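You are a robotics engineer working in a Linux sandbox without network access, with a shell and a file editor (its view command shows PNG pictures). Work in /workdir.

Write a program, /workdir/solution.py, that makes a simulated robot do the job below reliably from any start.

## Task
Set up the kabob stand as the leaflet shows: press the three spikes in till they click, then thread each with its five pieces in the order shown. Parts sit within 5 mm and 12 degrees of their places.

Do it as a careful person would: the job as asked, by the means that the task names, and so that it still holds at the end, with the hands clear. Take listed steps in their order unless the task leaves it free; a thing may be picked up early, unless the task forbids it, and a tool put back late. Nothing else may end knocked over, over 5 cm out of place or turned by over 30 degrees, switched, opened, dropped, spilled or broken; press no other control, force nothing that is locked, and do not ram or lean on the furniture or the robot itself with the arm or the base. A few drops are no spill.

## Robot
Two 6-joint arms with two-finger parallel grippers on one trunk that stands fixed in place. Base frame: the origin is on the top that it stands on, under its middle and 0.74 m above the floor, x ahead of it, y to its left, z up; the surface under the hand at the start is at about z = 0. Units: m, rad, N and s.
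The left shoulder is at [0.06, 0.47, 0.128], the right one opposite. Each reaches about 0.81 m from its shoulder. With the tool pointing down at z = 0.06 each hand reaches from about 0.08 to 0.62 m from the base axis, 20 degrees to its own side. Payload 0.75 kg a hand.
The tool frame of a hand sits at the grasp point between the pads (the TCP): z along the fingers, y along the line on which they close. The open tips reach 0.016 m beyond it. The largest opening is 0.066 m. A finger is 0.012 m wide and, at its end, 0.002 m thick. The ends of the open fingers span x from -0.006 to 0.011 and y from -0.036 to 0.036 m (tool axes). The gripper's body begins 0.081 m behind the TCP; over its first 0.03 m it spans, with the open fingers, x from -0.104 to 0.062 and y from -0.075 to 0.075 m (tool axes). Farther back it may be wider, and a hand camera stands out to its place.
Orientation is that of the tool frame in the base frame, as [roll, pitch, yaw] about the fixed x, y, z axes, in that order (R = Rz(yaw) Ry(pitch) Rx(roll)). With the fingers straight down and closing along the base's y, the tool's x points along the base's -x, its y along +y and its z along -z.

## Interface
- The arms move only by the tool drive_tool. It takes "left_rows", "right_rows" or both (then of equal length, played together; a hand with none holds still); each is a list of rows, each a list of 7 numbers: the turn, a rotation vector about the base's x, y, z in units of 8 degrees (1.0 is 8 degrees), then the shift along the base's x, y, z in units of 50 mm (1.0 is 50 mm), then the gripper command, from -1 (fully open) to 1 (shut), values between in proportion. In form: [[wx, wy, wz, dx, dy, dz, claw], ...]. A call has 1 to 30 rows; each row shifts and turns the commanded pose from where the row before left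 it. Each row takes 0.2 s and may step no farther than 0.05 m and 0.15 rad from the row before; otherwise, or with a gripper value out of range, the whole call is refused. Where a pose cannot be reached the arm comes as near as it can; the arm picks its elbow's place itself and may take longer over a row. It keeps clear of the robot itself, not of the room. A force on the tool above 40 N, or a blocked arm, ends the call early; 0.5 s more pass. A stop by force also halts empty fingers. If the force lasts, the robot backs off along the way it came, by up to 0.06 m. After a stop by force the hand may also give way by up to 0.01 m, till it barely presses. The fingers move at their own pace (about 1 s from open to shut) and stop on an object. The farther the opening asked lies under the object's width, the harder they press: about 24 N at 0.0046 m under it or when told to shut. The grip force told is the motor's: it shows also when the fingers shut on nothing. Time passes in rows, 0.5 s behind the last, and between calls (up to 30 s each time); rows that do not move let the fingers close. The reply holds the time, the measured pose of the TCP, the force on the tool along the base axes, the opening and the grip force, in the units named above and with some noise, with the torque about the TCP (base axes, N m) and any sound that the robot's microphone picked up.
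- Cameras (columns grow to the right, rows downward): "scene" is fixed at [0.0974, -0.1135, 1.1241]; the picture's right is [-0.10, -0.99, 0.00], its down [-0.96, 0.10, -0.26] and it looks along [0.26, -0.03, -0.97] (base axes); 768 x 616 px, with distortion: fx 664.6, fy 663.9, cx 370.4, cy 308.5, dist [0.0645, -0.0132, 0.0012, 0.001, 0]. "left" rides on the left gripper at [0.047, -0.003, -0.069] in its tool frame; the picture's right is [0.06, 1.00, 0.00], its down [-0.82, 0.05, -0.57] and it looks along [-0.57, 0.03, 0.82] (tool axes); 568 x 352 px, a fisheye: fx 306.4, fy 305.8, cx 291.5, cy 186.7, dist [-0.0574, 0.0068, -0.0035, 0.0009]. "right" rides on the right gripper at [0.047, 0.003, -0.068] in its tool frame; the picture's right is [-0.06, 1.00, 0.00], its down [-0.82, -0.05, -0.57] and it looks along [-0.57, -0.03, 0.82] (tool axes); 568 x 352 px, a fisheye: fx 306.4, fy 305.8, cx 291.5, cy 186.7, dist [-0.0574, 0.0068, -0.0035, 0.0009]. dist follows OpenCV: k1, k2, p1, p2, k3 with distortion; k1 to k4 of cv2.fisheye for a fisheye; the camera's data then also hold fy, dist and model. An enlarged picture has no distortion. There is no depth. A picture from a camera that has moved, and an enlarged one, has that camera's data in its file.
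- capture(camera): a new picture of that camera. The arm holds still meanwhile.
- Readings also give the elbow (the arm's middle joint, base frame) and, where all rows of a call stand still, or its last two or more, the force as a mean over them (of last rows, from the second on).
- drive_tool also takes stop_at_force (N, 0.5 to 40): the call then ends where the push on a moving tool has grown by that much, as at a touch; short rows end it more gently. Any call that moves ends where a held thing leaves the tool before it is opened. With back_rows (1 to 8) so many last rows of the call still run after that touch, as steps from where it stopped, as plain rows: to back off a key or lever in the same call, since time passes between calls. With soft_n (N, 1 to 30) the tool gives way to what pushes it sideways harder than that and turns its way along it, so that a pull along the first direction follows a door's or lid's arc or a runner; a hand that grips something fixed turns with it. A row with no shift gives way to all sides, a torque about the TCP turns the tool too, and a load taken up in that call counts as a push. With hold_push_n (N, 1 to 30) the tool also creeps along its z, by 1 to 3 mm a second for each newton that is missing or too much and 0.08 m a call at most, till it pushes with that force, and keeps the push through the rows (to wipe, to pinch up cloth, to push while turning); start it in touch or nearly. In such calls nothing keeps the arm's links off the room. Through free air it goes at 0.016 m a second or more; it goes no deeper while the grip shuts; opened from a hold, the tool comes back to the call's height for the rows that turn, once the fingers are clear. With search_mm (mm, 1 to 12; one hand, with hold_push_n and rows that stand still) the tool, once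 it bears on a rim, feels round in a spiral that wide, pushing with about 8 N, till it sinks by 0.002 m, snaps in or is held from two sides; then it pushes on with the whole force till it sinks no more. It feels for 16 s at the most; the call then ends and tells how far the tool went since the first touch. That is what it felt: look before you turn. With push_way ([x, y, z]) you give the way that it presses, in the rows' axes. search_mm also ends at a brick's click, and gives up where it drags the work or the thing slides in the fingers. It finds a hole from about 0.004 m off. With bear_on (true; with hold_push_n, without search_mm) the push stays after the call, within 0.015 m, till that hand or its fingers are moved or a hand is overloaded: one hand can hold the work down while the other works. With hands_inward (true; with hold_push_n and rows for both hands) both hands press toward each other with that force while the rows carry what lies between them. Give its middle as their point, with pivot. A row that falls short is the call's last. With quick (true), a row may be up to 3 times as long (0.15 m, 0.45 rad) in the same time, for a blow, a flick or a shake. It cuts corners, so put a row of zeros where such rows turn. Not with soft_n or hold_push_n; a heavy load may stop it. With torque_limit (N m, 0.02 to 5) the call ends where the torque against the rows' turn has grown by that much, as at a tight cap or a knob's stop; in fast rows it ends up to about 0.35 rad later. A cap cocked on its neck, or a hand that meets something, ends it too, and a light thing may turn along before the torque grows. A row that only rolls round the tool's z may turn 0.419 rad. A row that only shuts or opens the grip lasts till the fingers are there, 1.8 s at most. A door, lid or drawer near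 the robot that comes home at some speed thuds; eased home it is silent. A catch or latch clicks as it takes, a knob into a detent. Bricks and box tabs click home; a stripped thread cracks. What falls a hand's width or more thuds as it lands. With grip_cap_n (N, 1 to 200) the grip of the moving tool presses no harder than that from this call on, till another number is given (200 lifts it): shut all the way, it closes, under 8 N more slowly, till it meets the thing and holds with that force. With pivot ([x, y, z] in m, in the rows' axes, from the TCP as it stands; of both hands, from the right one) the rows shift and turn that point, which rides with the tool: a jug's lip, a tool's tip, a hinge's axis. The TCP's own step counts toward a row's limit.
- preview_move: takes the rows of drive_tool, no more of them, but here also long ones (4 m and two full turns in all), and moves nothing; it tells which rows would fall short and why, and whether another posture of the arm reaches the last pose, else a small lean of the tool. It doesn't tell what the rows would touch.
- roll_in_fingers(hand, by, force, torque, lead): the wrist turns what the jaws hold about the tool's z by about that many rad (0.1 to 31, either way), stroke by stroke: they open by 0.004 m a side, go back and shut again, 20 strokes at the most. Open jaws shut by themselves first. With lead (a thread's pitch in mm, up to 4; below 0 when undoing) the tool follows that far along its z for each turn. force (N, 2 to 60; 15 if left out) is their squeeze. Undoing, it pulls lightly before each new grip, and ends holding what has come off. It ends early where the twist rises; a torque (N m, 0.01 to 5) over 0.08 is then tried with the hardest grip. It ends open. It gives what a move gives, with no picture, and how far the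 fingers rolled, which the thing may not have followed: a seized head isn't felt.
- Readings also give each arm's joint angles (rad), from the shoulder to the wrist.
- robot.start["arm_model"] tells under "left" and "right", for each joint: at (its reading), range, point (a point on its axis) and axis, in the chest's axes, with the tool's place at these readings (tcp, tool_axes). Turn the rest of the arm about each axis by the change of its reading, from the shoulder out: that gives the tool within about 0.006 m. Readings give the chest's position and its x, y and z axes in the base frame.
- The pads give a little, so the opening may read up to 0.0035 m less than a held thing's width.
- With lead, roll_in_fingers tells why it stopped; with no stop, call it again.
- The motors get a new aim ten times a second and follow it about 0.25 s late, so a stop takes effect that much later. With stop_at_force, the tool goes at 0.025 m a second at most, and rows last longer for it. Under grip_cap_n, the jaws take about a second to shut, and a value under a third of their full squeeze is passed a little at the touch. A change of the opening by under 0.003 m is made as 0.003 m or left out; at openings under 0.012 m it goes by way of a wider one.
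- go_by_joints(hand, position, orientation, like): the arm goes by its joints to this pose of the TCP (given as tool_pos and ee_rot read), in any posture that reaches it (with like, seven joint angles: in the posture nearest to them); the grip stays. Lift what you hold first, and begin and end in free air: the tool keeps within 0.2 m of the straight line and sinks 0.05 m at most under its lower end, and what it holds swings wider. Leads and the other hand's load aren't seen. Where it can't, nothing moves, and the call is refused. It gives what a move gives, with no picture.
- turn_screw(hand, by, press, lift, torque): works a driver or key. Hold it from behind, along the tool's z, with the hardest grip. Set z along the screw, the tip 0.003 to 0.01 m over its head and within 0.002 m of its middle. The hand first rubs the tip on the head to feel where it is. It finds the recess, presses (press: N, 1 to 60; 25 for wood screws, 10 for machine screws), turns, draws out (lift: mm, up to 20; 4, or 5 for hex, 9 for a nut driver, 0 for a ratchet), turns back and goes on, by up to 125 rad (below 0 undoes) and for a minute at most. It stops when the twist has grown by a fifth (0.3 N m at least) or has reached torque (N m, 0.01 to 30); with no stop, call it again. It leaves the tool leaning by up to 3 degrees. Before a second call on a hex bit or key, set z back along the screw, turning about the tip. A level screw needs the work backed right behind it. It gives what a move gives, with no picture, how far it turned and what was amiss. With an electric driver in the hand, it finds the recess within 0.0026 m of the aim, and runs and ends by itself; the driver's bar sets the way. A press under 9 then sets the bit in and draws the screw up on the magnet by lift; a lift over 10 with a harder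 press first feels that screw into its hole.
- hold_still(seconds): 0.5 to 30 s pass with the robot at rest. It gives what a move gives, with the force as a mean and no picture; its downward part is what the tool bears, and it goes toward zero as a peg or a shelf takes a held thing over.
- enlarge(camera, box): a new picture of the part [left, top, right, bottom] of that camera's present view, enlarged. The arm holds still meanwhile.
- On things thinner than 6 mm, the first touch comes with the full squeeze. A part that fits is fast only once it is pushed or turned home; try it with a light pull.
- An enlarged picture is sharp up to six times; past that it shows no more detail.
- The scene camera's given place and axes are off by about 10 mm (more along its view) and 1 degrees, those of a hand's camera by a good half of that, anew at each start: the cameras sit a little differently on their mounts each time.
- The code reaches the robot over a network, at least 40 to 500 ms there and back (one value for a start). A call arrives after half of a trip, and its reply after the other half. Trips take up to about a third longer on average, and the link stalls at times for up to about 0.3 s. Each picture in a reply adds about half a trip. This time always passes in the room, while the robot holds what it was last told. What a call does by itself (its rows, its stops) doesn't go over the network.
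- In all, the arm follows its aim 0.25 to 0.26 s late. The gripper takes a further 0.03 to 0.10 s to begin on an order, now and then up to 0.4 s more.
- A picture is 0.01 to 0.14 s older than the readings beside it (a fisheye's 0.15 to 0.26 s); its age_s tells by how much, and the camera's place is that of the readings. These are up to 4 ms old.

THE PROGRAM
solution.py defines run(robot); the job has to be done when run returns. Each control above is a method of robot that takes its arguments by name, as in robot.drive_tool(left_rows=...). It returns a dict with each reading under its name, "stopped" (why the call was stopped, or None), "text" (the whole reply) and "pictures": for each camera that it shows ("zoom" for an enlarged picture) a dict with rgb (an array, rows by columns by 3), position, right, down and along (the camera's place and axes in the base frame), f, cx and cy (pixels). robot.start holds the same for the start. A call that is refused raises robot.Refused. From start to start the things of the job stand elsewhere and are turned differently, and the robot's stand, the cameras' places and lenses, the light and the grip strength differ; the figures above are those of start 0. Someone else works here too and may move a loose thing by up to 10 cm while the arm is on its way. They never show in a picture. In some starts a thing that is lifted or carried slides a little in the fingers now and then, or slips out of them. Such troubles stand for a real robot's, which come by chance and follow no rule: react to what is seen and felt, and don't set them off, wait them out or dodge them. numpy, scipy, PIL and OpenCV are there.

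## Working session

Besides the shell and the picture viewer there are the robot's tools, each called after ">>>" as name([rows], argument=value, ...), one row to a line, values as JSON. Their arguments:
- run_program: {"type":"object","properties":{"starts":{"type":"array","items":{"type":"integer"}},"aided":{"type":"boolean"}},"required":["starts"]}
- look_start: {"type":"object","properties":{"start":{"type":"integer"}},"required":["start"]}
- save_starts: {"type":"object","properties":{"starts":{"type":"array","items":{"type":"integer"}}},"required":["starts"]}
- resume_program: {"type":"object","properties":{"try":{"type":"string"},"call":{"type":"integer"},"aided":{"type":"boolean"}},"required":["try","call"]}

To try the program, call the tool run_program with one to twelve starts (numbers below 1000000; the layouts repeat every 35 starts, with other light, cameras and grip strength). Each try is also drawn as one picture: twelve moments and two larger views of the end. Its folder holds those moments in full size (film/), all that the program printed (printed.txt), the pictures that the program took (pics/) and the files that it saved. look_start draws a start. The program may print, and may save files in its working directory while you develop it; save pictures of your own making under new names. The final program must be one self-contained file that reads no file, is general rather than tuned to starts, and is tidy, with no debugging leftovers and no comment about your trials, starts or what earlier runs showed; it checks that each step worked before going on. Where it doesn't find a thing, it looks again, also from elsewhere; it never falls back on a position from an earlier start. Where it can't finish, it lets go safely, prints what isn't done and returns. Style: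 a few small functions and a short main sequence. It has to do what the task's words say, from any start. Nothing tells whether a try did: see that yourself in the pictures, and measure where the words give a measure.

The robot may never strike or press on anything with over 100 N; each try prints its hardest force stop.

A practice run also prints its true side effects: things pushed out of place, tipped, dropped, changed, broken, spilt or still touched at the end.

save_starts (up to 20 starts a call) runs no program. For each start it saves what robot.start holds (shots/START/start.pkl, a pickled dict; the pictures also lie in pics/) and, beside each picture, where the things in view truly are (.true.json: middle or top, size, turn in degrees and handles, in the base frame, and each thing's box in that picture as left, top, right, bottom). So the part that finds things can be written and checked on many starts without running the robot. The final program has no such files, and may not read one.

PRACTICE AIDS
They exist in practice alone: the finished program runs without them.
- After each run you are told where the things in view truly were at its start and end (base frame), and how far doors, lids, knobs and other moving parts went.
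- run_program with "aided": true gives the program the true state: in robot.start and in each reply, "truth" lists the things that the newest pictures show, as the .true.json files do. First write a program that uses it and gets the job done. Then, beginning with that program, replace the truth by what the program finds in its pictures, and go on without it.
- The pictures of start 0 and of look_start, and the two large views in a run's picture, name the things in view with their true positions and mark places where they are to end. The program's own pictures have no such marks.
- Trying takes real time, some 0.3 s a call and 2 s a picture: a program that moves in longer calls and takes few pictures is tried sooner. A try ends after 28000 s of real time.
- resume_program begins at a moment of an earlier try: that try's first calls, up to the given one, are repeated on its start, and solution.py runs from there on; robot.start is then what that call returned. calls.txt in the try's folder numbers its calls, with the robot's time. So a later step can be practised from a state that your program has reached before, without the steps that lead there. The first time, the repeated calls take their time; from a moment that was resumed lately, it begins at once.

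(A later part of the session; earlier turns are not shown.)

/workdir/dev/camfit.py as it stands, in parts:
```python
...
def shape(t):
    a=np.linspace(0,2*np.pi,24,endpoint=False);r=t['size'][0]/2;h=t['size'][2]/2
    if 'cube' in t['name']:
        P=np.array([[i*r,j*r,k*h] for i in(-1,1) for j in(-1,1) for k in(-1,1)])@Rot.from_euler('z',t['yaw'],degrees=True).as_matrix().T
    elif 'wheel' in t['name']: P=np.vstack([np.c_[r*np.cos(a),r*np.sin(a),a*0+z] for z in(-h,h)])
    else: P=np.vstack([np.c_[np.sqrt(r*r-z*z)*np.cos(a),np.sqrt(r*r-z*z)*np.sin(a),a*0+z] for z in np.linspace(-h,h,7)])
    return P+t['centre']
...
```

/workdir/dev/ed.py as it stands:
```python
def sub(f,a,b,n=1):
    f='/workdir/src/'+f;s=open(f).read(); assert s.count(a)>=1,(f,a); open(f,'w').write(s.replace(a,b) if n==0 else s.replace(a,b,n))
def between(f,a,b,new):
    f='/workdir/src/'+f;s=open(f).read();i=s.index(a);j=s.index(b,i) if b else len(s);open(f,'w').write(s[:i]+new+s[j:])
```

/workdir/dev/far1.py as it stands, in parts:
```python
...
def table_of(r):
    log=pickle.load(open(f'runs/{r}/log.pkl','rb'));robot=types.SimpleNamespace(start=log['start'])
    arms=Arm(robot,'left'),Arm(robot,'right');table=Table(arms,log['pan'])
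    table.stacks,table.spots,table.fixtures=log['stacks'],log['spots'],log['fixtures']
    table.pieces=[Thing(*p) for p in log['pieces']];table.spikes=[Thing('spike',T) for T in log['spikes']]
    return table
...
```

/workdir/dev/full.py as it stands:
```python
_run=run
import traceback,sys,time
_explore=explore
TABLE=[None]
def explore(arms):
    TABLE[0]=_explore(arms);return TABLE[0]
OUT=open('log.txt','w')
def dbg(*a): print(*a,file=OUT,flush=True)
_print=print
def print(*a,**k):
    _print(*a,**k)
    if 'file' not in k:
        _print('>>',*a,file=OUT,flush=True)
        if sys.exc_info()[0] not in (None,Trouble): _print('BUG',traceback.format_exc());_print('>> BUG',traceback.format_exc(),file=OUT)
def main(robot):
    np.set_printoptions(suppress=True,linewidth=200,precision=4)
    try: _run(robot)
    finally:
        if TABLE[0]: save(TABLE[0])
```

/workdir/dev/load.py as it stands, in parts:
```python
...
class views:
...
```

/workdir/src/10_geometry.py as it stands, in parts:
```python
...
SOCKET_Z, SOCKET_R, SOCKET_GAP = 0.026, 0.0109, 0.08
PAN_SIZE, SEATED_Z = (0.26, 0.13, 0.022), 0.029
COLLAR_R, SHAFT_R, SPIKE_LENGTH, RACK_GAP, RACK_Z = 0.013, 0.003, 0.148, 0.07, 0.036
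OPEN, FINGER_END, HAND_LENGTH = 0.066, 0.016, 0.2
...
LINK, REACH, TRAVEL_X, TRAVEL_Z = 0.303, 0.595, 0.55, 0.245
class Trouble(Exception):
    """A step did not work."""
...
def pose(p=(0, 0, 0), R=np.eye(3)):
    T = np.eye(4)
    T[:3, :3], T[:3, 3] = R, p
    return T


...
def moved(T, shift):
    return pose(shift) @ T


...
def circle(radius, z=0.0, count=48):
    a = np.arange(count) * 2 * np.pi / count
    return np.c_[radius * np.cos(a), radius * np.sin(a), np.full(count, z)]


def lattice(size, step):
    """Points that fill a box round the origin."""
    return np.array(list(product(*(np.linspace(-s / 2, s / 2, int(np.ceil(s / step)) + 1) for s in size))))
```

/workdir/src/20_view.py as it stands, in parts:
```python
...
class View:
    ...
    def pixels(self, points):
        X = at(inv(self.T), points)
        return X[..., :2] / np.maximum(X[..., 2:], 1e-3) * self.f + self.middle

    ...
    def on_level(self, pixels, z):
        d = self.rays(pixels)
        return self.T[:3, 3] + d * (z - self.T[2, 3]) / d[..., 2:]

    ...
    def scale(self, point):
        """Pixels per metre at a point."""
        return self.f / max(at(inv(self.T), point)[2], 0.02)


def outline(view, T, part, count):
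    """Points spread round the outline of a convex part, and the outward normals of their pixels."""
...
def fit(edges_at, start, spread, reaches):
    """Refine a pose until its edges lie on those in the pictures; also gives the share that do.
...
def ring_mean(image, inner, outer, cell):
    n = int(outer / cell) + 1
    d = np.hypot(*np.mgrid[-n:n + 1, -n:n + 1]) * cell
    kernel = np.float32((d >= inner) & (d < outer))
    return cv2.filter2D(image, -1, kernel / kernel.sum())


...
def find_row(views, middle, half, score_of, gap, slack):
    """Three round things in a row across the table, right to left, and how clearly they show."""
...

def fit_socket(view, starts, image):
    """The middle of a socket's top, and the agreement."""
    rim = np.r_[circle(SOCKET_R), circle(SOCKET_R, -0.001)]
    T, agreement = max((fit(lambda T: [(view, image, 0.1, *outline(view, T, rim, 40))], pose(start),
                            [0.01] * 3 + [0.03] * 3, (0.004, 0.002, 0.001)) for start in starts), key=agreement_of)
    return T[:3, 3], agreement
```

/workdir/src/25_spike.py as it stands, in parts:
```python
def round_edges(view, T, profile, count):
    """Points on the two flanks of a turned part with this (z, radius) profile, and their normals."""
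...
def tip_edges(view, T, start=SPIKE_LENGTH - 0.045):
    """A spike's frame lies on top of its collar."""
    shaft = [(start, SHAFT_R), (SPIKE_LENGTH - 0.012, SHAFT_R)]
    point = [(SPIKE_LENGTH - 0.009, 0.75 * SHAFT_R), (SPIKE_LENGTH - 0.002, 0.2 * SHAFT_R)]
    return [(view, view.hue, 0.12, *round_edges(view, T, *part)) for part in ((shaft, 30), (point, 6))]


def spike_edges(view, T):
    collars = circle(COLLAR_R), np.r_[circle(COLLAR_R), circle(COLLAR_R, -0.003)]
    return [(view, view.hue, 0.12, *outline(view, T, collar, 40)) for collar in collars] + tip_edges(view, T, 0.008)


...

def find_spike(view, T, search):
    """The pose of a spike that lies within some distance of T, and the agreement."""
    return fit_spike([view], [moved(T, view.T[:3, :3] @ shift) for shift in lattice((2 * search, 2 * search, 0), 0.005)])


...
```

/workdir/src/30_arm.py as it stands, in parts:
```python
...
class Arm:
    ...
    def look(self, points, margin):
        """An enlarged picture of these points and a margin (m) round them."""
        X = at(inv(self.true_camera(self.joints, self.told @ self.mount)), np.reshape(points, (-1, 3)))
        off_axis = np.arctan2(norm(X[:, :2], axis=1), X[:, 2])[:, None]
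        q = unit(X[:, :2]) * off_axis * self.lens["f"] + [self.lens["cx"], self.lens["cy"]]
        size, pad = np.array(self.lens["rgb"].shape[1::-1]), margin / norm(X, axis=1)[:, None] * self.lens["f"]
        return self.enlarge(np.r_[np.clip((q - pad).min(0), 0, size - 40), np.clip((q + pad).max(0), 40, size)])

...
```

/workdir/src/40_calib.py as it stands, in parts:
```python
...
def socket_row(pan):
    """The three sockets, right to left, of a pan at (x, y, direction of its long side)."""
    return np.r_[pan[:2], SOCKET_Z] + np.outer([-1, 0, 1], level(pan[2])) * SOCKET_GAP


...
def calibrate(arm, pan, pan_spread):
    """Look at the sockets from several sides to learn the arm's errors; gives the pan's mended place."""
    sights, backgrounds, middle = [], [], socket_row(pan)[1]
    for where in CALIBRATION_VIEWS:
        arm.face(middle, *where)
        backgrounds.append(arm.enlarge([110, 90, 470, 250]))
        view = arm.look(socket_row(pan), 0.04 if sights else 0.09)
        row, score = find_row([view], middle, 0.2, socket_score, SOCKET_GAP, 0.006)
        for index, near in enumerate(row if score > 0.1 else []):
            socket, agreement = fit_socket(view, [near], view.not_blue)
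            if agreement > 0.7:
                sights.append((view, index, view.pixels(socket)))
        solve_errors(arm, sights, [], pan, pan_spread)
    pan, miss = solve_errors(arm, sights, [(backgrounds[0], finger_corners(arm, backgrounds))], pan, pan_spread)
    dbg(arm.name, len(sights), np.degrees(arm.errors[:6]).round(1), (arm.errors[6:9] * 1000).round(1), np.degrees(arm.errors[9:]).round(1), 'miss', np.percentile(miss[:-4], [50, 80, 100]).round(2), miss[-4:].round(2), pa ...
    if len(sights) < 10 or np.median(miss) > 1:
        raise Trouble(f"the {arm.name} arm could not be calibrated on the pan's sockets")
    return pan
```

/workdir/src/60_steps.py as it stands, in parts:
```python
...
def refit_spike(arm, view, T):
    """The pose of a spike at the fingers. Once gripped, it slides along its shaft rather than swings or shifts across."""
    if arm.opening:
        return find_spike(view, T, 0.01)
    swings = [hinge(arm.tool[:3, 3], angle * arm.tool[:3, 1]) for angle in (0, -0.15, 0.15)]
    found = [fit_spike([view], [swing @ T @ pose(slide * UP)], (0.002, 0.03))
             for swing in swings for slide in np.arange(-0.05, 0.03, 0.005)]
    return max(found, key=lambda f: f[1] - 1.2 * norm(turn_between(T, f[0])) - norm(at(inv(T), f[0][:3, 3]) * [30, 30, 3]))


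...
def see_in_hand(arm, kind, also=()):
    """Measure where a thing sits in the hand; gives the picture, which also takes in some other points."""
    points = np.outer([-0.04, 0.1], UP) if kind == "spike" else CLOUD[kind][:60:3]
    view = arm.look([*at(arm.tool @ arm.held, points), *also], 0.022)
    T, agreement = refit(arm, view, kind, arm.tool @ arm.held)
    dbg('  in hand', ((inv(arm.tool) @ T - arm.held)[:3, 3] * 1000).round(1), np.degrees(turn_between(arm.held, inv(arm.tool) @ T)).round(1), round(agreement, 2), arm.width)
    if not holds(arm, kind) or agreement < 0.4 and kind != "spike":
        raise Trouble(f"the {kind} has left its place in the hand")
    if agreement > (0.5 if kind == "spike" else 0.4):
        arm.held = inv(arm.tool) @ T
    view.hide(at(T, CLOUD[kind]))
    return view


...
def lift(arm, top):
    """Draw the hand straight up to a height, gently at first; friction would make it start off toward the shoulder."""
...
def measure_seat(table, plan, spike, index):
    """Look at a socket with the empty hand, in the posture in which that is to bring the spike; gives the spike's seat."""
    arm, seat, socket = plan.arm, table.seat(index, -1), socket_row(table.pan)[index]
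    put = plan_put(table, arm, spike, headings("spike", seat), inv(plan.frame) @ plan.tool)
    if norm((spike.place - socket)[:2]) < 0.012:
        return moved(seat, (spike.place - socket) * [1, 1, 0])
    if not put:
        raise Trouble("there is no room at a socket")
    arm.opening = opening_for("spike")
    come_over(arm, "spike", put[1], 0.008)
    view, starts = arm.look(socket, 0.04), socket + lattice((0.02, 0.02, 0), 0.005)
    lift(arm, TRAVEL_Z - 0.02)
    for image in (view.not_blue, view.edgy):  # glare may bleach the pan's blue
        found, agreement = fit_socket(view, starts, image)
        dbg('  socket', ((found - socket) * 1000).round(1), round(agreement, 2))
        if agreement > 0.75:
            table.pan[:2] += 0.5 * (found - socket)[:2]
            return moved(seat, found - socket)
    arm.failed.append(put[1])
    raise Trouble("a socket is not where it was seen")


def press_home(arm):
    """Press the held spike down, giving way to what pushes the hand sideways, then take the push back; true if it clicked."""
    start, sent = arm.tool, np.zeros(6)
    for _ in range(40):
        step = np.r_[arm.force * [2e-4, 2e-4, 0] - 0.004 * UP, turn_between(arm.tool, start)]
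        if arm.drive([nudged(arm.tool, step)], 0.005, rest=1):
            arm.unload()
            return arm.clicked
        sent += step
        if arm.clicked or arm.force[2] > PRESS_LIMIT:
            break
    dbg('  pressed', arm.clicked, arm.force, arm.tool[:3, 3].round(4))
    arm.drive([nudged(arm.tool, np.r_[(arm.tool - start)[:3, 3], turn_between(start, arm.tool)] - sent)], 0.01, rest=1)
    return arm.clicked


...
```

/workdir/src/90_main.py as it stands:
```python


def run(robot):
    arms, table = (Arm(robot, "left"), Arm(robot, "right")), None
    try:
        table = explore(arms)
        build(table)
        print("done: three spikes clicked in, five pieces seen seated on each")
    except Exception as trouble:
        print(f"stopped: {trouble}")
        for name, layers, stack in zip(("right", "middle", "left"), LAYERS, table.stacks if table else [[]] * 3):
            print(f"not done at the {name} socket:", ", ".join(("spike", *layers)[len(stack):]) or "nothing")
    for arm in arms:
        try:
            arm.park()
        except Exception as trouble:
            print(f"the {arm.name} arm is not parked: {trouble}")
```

```bash
cd /workdir && cat > /tmp/e.py <<'E'
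import sys;sys.path.insert(0,'dev')
from ed import *
between('20_view.py','def fit_socket(',None,'''def fit_socket(view, starts):
    """The middle of a socket's top, and the agreement. Where glare bleaches the pan, the socket's wall stands out instead."""
    top, wall = np.r_[circle(SOCKET_R), circle(SOCKET_R, -0.001)], [(z, SOCKET_R + 0.0002) for z in (-0.017, -0.003)]

    def edges(T):
        return [(view, image, 0.1, *outline(view, T, top, 40)) for image in (view.not_blue, view.edgy)] \\
            + [(view, view.edgy, 0.1, *round_edges(view, T, wall, 20))]

    T, agreement = max((fit(edges, pose(start), [0.01] * 3 + [0.03] * 3, (0.004, 0.002, 0.001)) for start in starts),
                       key=agreement_of)
    return T[:3, 3], agreement
''')
sub('40_calib.py','fit_socket(view, [near], view.not_blue)','fit_socket(view, [near])')
between('60_steps.py','    view, starts = arm.look(socket, 0.04)','def press_home','''    found, agreement = fit_socket(arm.look(socket, 0.04), socket + lattice((0.02, 0.02, 0), 0.005))
    dbg('  socket', ((found - socket) * 1000).round(1), round(agreement, 2))
    lift(arm, TRAVEL_Z - 0.02)
    if agreement < 0.65:
        arm.failed.append(put[1])
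        raise Trouble("a socket is not where it was seen")
    table.pan[:2] += 0.5 * (found - socket)[:2]
    return moved(seat, 0.75 * (found - socket))


''')
between('25_spike.py','def spike_edges(','def find_spike(','''def spike_edges(view, T, with_foot):
    collars = circle(COLLAR_R), np.r_[circle(COLLAR_R), circle(COLLAR_R, -0.003)]
    parts = [outline(view, T, collar, 40) for collar in collars]
    if with_foot:
        points, normals = outline(view, T, np.r_[circle(FOOT_R, -0.003), circle(FOOT_R, -FOOT_LENGTH)], 40)
        parts.append((points[points[:, 2] < -0.009], normals[points[:, 2] < -0.009]))
    return [(view, view.hue, 0.12, *part) for part in parts] + tip_edges(view, T, 0.008)


def fit_spike(views, starts, spread=(0.005, 0.04), with_foot=False):
    """The best pose of a spike from these starts, and its agreement with the pictures."""
    return max((fit(lambda T: sum((spike_edges(view, T, with_foot) for view in views), []), start, np.repeat(spread, 3),
                    (0.7 * spread[0], 0.002, 0.001)) for start in starts), key=agreement_of)


''')
sub('10_geometry.py','COLLAR_R, SHAFT_R, SPIKE_LENGTH, RACK_GAP, RACK_Z = 0.013, 0.003, 0.148, 0.07, 0.036','COLLAR_R, SHAFT_R, SPIKE_LENGTH, FOOT_R, FOOT_LENGTH = 0.013, 0.003, 0.148, 0.004, 0.0225\nRACK_GAP, RACK_Z = 0.07, 0.036')
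sub('60_steps.py','''(0.002, 0.03))
             for swing in swings for slide in np.arange(-0.05, 0.03, 0.005)]''','''(0.002, 0.03), with_foot=True)
             for swing in swings for slide in np.arange(-0.051, 0.022, 0.003)]''')
sub('60_steps.py','if agreement > (0.5 if kind == "spike" else 0.4):','if agreement > (0.45 if kind == "spike" else 0.4):')
E
python3 /tmp/e.py && ./mk.sh && cat > dev/sock6.py <<'E'
import sys,glob,re;sys.path.insert(0,'dev')
from far1 import *
def score2(hue, cell):
    redness = np.clip(hue[..., 0] - hue[..., 1] + 0.74, -0.7, 0.1)
    steel = redness + np.clip(hue[..., 2] - 0.3, 0, 0.4)
    return ring_mean(steel, 0.006, 0.010, cell) - ring_mean(steel, 0.012, 0.017, cell) \
        - 2 * np.maximum(ring_mean(redness, 0.013, 0.028, cell), -0.15) - 0.3
RIM=np.r_[circle(SOCKET_R), circle(SOCKET_R, -0.001)]
for run in sys.argv[1:]:
    run=run.split('/')[-1]
    try: V=views(run);t=table_of(run)
    except Exception: continue
    S=socket_row(t.pan);s=run[9:];n=np.zeros(3,int);d=[]
    for i in range(17,48,2):
        v=V[i]
        for m,sc in enumerate((socket_score,score2)):
            row,score=find_row([v],v.on_level(np.array(v.free.shape[::-1])/2,SOCKET_Z),0.2,sc,SOCKET_GAP,0.006)
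            for near in row if score>0.1 else []:
                p,a=fit_socket(v,[near]);n[m+1]+=a>0.7
                if m==0:
                    T,b=fit(lambda T:[(v,v.not_blue,0.1,*outline(v,T,RIM,40))],pose(near),[0.01]*3+[0.03]*3,(0.004,0.002,0.001));n[0]+=b>0.7
                    if a>0.7 and b>0.7: d.append(norm(v.pixels(p)-v.pixels(T[:3,3]))/v.scale(p)*1000)
    s+=f' {n} {np.percentile(d,[50,100])}'
    for sc in (socket_score,score2):
        F=[find_row([V[i]],np.array([0.4,0,SOCKET_Z]),0.45,sc,SOCKET_GAP,0.006) for i in range(16)]
        ok=[f[1] for f in F if norm(f[0][1]-S[1])<0.09];bad=[f[1] for f in F if norm(f[0][1]-S[1])>=0.09];s+=f' | {max(ok):.2f} {max(bad):.2f}'
    print(s,flush=True)
E
(OMP_NUM_THREADS=1 timeout 570 python3 dev/sock6.py runs/040_start123[7641] runs/039* runs/040_start1227 > /tmp/o1 & OMP_NUM_THREADS=1 timeout 570 python3 dev/sock6.py runs/041* runs/040_start1226 > /tmp/o2; wait); cat /tmp/o1 /tmp/o2
```

```text
1231 [34 36 36] [0.046 0.188] | 0.49 0.10 | 0.61 0.10
1234 [47 47 47] [0.032 0.333] | 0.60 0.06 | 0.60 0.06
1236 [48 48 48] [0.035 0.447] | 0.53 0.10 | 0.56 0.10
1237 [30 35 45] [0.039 0.396] | 0.43 0.17 | 0.43 0.12
1153 [43 47 47] [0.045 0.463] | 0.53 0.23 | 0.53 0.23
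1160 [40 42 47] [0.058 0.248] | 0.48 0.22 | 0.48 0.22
1173 [41 42 48] [0.063 0.217] | 0.48 0.28 | 0.56 0.28
1183 [48 47 46] [0.041 0.358] | 0.47 0.08 | 0.51 0.08
1186 [48 48 48] [0.033 0.255] | 0.47 0.07 | 0.54 0.07
1194 [44 45 48] [0.056 0.344] | 0.38 0.19 | 0.49 0.21
1227 [43 44 47] [0.045 0.225] | 0.49 0.19 | 0.57 0.19
1229 [46 48 48] [0.043 0.227] | 0.41 0.19 | 0.41 0.19
1238 [47 47 47] [0.054 0.378] | 0.53 0.10 | 0.53 0.10
1239 [48 48 48] [0.033 0.123] | 0.55 0.11 | 0.55 0.11
1240 [48 48 48] [0.047 0.322] | 0.54 0.04 | 0.54 0.04
1242 [46 48 48] [0.027 0.103] | 0.50 0.09 | 0.50 0.09
1244 [48 48 48] [0.036 0.712] | 0.53 0.14 | 0.53 0.14
1245 [48 48 48] [0.045 0.382] | 0.48 0.06 | 0.48 0.06
1247 [48 45 45] [0.047 0.321] | 0.49 0.26 | 0.62 0.26
1226 [45 43 46] [0.057 0.25 ] | 0.47 0.06 | 0.62 0.06
```

```bash
cd /workdir && ls src dev | head -120 && cat src/20_view.py
```

```text
dev:
a.png
b.png
ball1.py
ball2.py
base.py
brief.py
bright.py
camfit.py
camfit2.py
cat.py
col2.py
colors.py
creep.py
crops.py
d.py
dr.py
ed.py
eval1.py
eval2.py
eval3.py
eval4.py
eval5.py
eval6.py
eval7.py
exp1.py
exp10.py
exp2.py
exp3.py
exp4.py
exp5.py
exp6.py
exp7.py
exp8.py
exp9.py
ext.py
far1.py
far2.py
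frompics.py
full.py
grain1.py
grain2.py
held1.py
held2.py
held3.py
held4.py
held5.py
holds.py
ident.py
ident2.py
inpan.py
insp1.py
last.py
leaf.py
lie1.py
lie2.py
lie3.py
liftdrift.py
load.py
ls.py
m0.png
m1.png
m2.png
met.py
mont.py
ortho.py
pan1.py
pan2.py
plan1.py
rack2.py
restore.py
seat1.py
seat2.py
show.py
sock1.py
sock2.py
sock3.py
sock4.py
sock5.py
sock6.py
sp1.py
sp2.py
sp3.py
sp4.py
sweep.py
t.py
t2.py
tilted.py
tip2.py
tips.py
truths.py
undef.py
v1.py

src:
05_dbg.py
10_geometry.py
20_view.py
25_spike.py
26_pieces.py
27_leaflet.py
30_arm.py
40_calib.py
50_table.py
55_plan.py
60_steps.py
70_job.py
90_main.py
# ---------------------------------------------------------------- pictures

USUAL_WOOD = np.float32([0.33, -0.42, 4.6])


def camera_pose(picture):
    axes = np.c_[picture["right"], picture["down"], picture["along"]]
    return pose(picture["position"], Rotation.from_matrix(axes).as_matrix())


def sample(image, pixels):
    return cv2.remap(image, np.float32(pixels), None, cv2.INTER_LINEAR, borderMode=cv2.BORDER_REPLICATE)


def colours(rgb):
    """Each pixel as log(R/G), log(B/G) and log brightness."""
    logs = np.log(cv2.GaussianBlur(np.float32(rgb), (0, 0), 0.8) + 6)
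    return np.dstack([logs[..., 0] - logs[..., 1], logs[..., 2] - logs[..., 1], logs.mean(2)])


def rgb_of(colour):
    logs = np.float32([colour[0], 0, colour[1]])
    return np.exp(logs - logs.mean() + colour[2]) - 6


def radiance(rgb):
    """Undoes the camera's tone curve."""
    y = (np.clip(rgb, 0, 255) / 255) ** 2.2
    return y / (1 - 0.7 * y)


def wood_colour(rgb):
    """The colour of the worktop in a picture, which tells the light and the camera's cast."""
    pixels, wood = colours(rgb).reshape(-1, 3)[::7], USUAL_WOOD
    for width in (0.25, 0.1, 0.06, 0.06):
        wood = np.median(np.r_[[wood], pixels[norm((pixels - wood) * [1, 1, 0.25], axis=1) < width]], 0)
    return wood


class View:
    """An enlarged picture, brought to the usual exposure, with its colours relative to the worktop's."""

    def __init__(self, picture, wood):
        self.rgb = np.float32(picture["rgb"])
        light = radiance(self.rgb) * radiance(rgb_of(USUAL_WOOD)) / radiance(rgb_of(wood))
        self.hue = colours(255 * (light / (1 + 0.7 * light)) ** (1 / 2.2)) - USUAL_WOOD
        self.edgy = np.maximum(self.hue, np.float32([-9, -0.7, -9])) * np.float32([1, 1, 0.4])
        self.not_blue = np.clip(self.hue[..., 0] - self.hue[..., 1] + 0.74, -1, 0.1)
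        self.f, self.middle = picture["f"], np.array([picture["cx"], picture["cy"]])
        self.T = self.told = camera_pose(picture)
        self.unhide()

    def unhide(self):
        self.free = np.pad(np.ones(np.array(self.rgb.shape[:2]) - 6, np.float32), 3)
        return self

    def hide(self, points):
        """Mark what a convex thing with these corners covers."""
        cv2.fillConvexPoly(self.free, cv2.convexHull(np.int32(self.pixels(points).clip(-30000, 30000))), 0)

    def pixels(self, points):
        X = at(inv(self.T), points)
        return X[..., :2] / np.maximum(X[..., 2:], 1e-3) * self.f + self.middle

    def rays(self, pixels):
        d = (np.asarray(pixels) - self.middle) / self.f
        return unit(np.concatenate([d, np.ones_like(d[..., :1])], -1)) @ self.T[:3, :3].T

    def on_level(self, pixels, z):
        d = self.rays(pixels)
        return self.T[:3, 3] + d * (z - self.T[2, 3]) / d[..., 2:]

    @property
    def target(self):
        """The place on the table that lies in the middle of the picture."""
        return self.on_level(np.array(self.free.shape[::-1]) / 2, 0)

    def shows(self, points):
        q = self.pixels(points)
        return sample(self.free, q.reshape(-1, q.shape[-2], 2)).reshape(q.shape[:-1]) > 0.99

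    def scale(self, point):
        """Pixels per metre at a point."""
        return self.f / max(at(inv(self.T), point)[2], 0.02)


def outline(view, T, part, count):
    """Points spread round the outline of a convex part, and the outward normals of their pixels."""
    q = view.pixels(at(T, part))
    a = cv2.convexHull(np.float32(q), returnPoints=False)[:, 0]
    b = np.roll(a, -1)
    lengths = norm(q[b] - q[a], axis=1)
    ends = np.cumsum(lengths)
    s = (np.arange(count) + 0.5) / count * ends[-1]
    k = np.searchsorted(ends, s)
    share = ((ends[k] - s) / lengths[k])[:, None]
    return part[a[k]] * share + part[b[k]] * (1 - share), unit(q[b] - q[a])[k] @ [[0, -1], [1, 0]]


def steps(image, contrast, pixels, normals, reach, breadth):
    """Offset along each normal at which the image, averaged over some breadth, falls most, and how clearly (0 to 1)."""
    t = np.linspace(-1.5, 1.5, 37) * reach
    lines, across = pixels[:, None] + normals[:, None] * t[:, None], normals[:, None] @ [[0, 1], [-1, 0]]
    profiles = [sample(image, lines + across * s * breadth) for s in (-0.5, -0.25, 0, 0.25, 0.5)]
    grain = np.median(norm(np.atleast_3d(profiles[1] - profiles[2])[:, ::4], axis=2))
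    kernel = np.r_[np.linspace(0.3, 1, 5), 0, -np.linspace(1, 0.3, 5)][None] / 3.25
    fall = cv2.filter2D(sum(profiles) / 5, -1, kernel, borderType=cv2.BORDER_REPLICATE)
    fall = fall if fall.ndim == 2 else norm(fall, axis=2)
    k = (fall * np.exp(-0.3 * (t / reach) ** 2))[:, 5:-5].argmax(1) + 5
    before, best, after = (fall[np.arange(len(k)), k + d] for d in (-1, 0, 1))
    between = np.clip((after - before) / np.maximum(2 * (2 * best - before - after), 1e-6), -1, 1)
    return t[k] + between * (t[1] - t[0]), np.clip(best / max(contrast, 3 * grain), 0, 1)


def fit(edges_at, start, spread, reaches):
    """Refine a pose until its edges lie on those in the pictures; also gives the share that do.

    edges_at(T) lists (view, image, contrast, model points, normals); spread is the prior's width."""
    x = np.zeros(6)
    for reach in reaches:
        found, seen, clear = [], [], []
        for view, image, contrast, points, normals in edges_at(nudged(start, x)):
            world = at(nudged(start, x), points)
            q, scale = view.pixels(world), view.scale(world.mean(0))
            offset, clarity = steps(image, contrast, q, normals, max(reach * scale, 3), 0.0025 * scale)
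            seen += list(view.shows(world))
            clear += list(clarity)
            found.append((view, points, normals, q + normals * offset[:, None], scale))
        weight = np.multiply(seen, clear)

        def misses(y):
            T = nudged(start, y)
            return np.concatenate([((v.pixels(at(T, p)) - q) * n).sum(1) / s for v, p, n, q, s in found])

        for width in (reach, reach / 2, reach / 4, reach / 4):
            miss = misses(x)
            slope = np.array([misses(x + d) - miss for d in np.eye(6) * 1e-4]).T / 1e-4
            w = weight / (1 + (miss / width) ** 2) ** 2 / 0.001 ** 2
            prior = 1 / np.square(spread)
            x -= np.linalg.solve(slope.T * w @ slope + np.diag(prior), slope.T @ (w * miss) + prior * x)
    return nudged(start, x), np.mean(weight * (abs(misses(x)) < 0.0008)) / max(np.mean(seen), 0.6)


def agreement_of(found):
    return found[1]


def grid(middle, half, cell):
    steps_ = np.arange(-half, half, cell)
    return middle + np.stack(np.meshgrid(steps_, steps_, [0.0], indexing="ij"), -1)[:, :, 0]


def ring_mean(image, inner, outer, cell):
    n = int(outer / cell) + 1
    d = np.hypot(*np.mgrid[-n:n + 1, -n:n + 1]) * cell
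    kernel = np.float32((d >= inner) & (d < outer))
    return cv2.filter2D(image, -1, kernel / kernel.sum())


def socket_score(hue, cell):
    redness = np.clip(hue[..., 0] - hue[..., 1] + 0.74, -0.7, 0.1)
    return ring_mean(redness, 0.006, 0.010, cell) - ring_mean(redness, 0.012, 0.017, cell) \
        - 2 * np.maximum(ring_mean(redness, 0.013, 0.028, cell), -0.15) - 0.3


def collar_score(hue, cell):
    rack = np.float32(np.exp(-(((hue[..., :2] - [-0.13, -0.04]) / [0.08, 0.13]) ** 2).sum(-1) / 2) * (hue[..., 2] > -0.5))
    grey = np.float32(np.clip(hue[..., 1] / 0.2, 0, 1) * (abs(hue[..., 0] + hue[..., 1]) < 0.2))
    return np.minimum(ring_mean(grey, 0.005, 0.012, cell) - ring_mean(grey, 0.015, 0.024, cell),
                      ring_mean(rack, 0.015, 0.024, cell))


def find_row(views, middle, half, score_of, gap, slack):
    """Three round things in a row across the table, right to left, and how clearly they show."""
    cell = 0.002
    points = grid(middle, half, cell)
    seen = [view.shows(points) for view in views]
    scores = [score_of(sample(view.hue, view.pixels(points)), cell) for view in views]
    score = np.sum(np.multiply(seen, scores), 0) / np.maximum(np.sum(seen, 0), 1)
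    n = int(slack / cell)
    loose = cv2.dilate(score, np.ones((2 * n + 1, 2 * n + 1)))
    best = (-9, None)
    for angle in np.radians(np.arange(45, 136, 3)):
        d = np.round(level(angle)[:2] * gap / cell).astype(int)
        three = np.array([loose, np.roll(loose, d, (0, 1)), np.roll(loose, -d, (0, 1))])
        total = (three.min(0) + three.mean(0)) / 2
        k = np.array(np.unravel_index(total.argmax(), total.shape))
        best = max(best, (total.max(), [k - d, k, k + d]), key=lambda b: b[0])
    row = []
    for i, j in best[1]:
        near = (abs(np.indices(score.shape) - np.array([i, j])[:, None, None]) <= n + 1).all(0)
        row.append(points[np.unravel_index(np.where(near, score, -9).argmax(), score.shape)])
    return np.array(row), best[0]


def follow_pan(views, pan):
    """The pan's place (x, y, direction): the one given, unless its blue outline clearly shows elsewhere."""
    cell, corner = 0.002, 0.025
    points = at(pose([*pan[:2], 0.018], turn(pan[2] * UP)), grid(np.zeros(3), 0.3, cell))
    seen = [view.shows(points) for view in views]
    blue = [np.clip(-4 * sample(view.not_blue, view.pixels(points)), 0, 1) - 0.5 for view in views]
    blue = np.float32(np.sum(np.multiply(seen, blue), 0) / np.maximum(np.sum(seen, 0), 1))
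    found = []
    for angle in np.arange(-40, 41) * 0.015:
        beyond = abs(grid(np.zeros(3), 0.17, cell) @ turn(angle * UP))[..., :2] - np.array(PAN_SIZE[:2]) / 2 + corner
        outside = norm(np.maximum(beyond, 0), axis=2) + np.minimum(beyond.max(2), 0) - corner
        rim = np.float32(-np.tanh(outside / 0.003) * (abs(outside) < 0.02))
        score = cv2.filter2D(blue, -1, 2 * rim / abs(rim).sum(), borderType=cv2.BORDER_CONSTANT)
        found.append((np.r_[points.reshape(-1, 3)[score.argmax(), :2], pan[2] + angle], score.max()))
        if angle == 0:
            found.append((pan, score[norm(points[..., :2] - pan[:2], axis=2) < 0.009].max() + 0.12))
    return max(found, key=agreement_of)[0]


def fit_socket(view, starts):
    """The middle of a socket's top, and the agreement. Where glare bleaches the pan, the socket's wall stands out instead."""
    top, wall = np.r_[circle(SOCKET_R), circle(SOCKET_R, -0.001)], [(z, SOCKET_R + 0.0002) for z in (-0.017, -0.003)]

    def edges(T):
        return [(view, image, 0.1, *outline(view, T, top, 40)) for image in (view.not_blue, view.edgy)] \
            + [(view, view.edgy, 0.1, *round_edges(view, T, wall, 20))]

    T, agreement = max((fit(edges, pose(start), [0.01] * 3 + [0.03] * 3, (0.004, 0.002, 0.001)) for start in starts),
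                       key=agreement_of)
    return T[:3, 3], agreement
```

```bash
cd /workdir && cat dev/sock6.py && cat mk.sh build.sh && wc -l src/*
```

```text
import sys,glob,re;sys.path.insert(0,'dev')
from far1 import *
def score2(hue, cell):
    redness = np.clip(hue[..., 0] - hue[..., 1] + 0.74, -0.7, 0.1)
    steel = redness + np.clip(hue[..., 2] - 0.3, 0, 0.4)
    return ring_mean(steel, 0.006, 0.010, cell) - ring_mean(steel, 0.012, 0.017, cell) \
        - 2 * np.maximum(ring_mean(redness, 0.013, 0.028, cell), -0.15) - 0.3
RIM=np.r_[circle(SOCKET_R), circle(SOCKET_R, -0.001)]
for run in sys.argv[1:]:
    run=run.split('/')[-1]
    try: V=views(run);t=table_of(run)
    except Exception: continue
    S=socket_row(t.pan);s=run[9:];n=np.zeros(3,int);d=[]
    for i in range(17,48,2):
        v=V[i]
        for m,sc in enumerate((socket_score,score2)):
            row,score=find_row([v],v.on_level(np.array(v.free.shape[::-1])/2,SOCKET_Z),0.2,sc,SOCKET_GAP,0.006)
            for near in row if score>0.1 else []:
                p,a=fit_socket(v,[near]);n[m+1]+=a>0.7
                if m==0:
                    T,b=fit(lambda T:[(v,v.not_blue,0.1,*outline(v,T,RIM,40))],pose(near),[0.01]*3+[0.03]*3,(0.004,0.002,0.001));n[0]+=b>0.7
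                    if a>0.7 and b>0.7: d.append(norm(v.pixels(p)-v.pixels(T[:3,3]))/v.scale(p)*1000)
    s+=f' {n} {np.percentile(d,[50,100])}'
    for sc in (socket_score,score2):
        F=[find_row([V[i]],np.array([0.4,0,SOCKET_Z]),0.45,sc,SOCKET_GAP,0.006) for i in range(16)]
        ok=[f[1] for f in F if norm(f[0][1]-S[1])<0.09];bad=[f[1] for f in F if norm(f[0][1]-S[1])>=0.09];s+=f' | {max(ok):.2f} {max(bad):.2f}'
    print(s,flush=True)
#!/bin/bash
# full program with logging
cd /workdir; python3 - <<'P'
s=open('dev/restore.py').read()
a=s.index('def run(robot):');b=s.index('_take=Arm.take')
open('/tmp/dev_all.py','w').write(s[:a]+s[b:]+open('dev/full.py').read()+s[a:b])
P
./build.sh src/90_main.py /tmp/dev_all.py "$@"
#!/bin/bash
# build.sh [extra files]: concatenates src/NN_*.py and extras into solution.py
cd /workdir; cat src/[0-8][0-9]_*.py "$@" > solution.py; python3 -m py_compile solution.py
    2 src/05_dbg.py
   92 src/10_geometry.py
  225 src/20_view.py
   74 src/25_spike.py
  118 src/26_pieces.py
   23 src/27_leaflet.py
  223 src/30_arm.py
   71 src/40_calib.py
  140 src/50_table.py
  175 src/55_plan.py
  360 src/60_steps.py
  137 src/70_job.py
   17 src/90_main.py
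 1657 total
```

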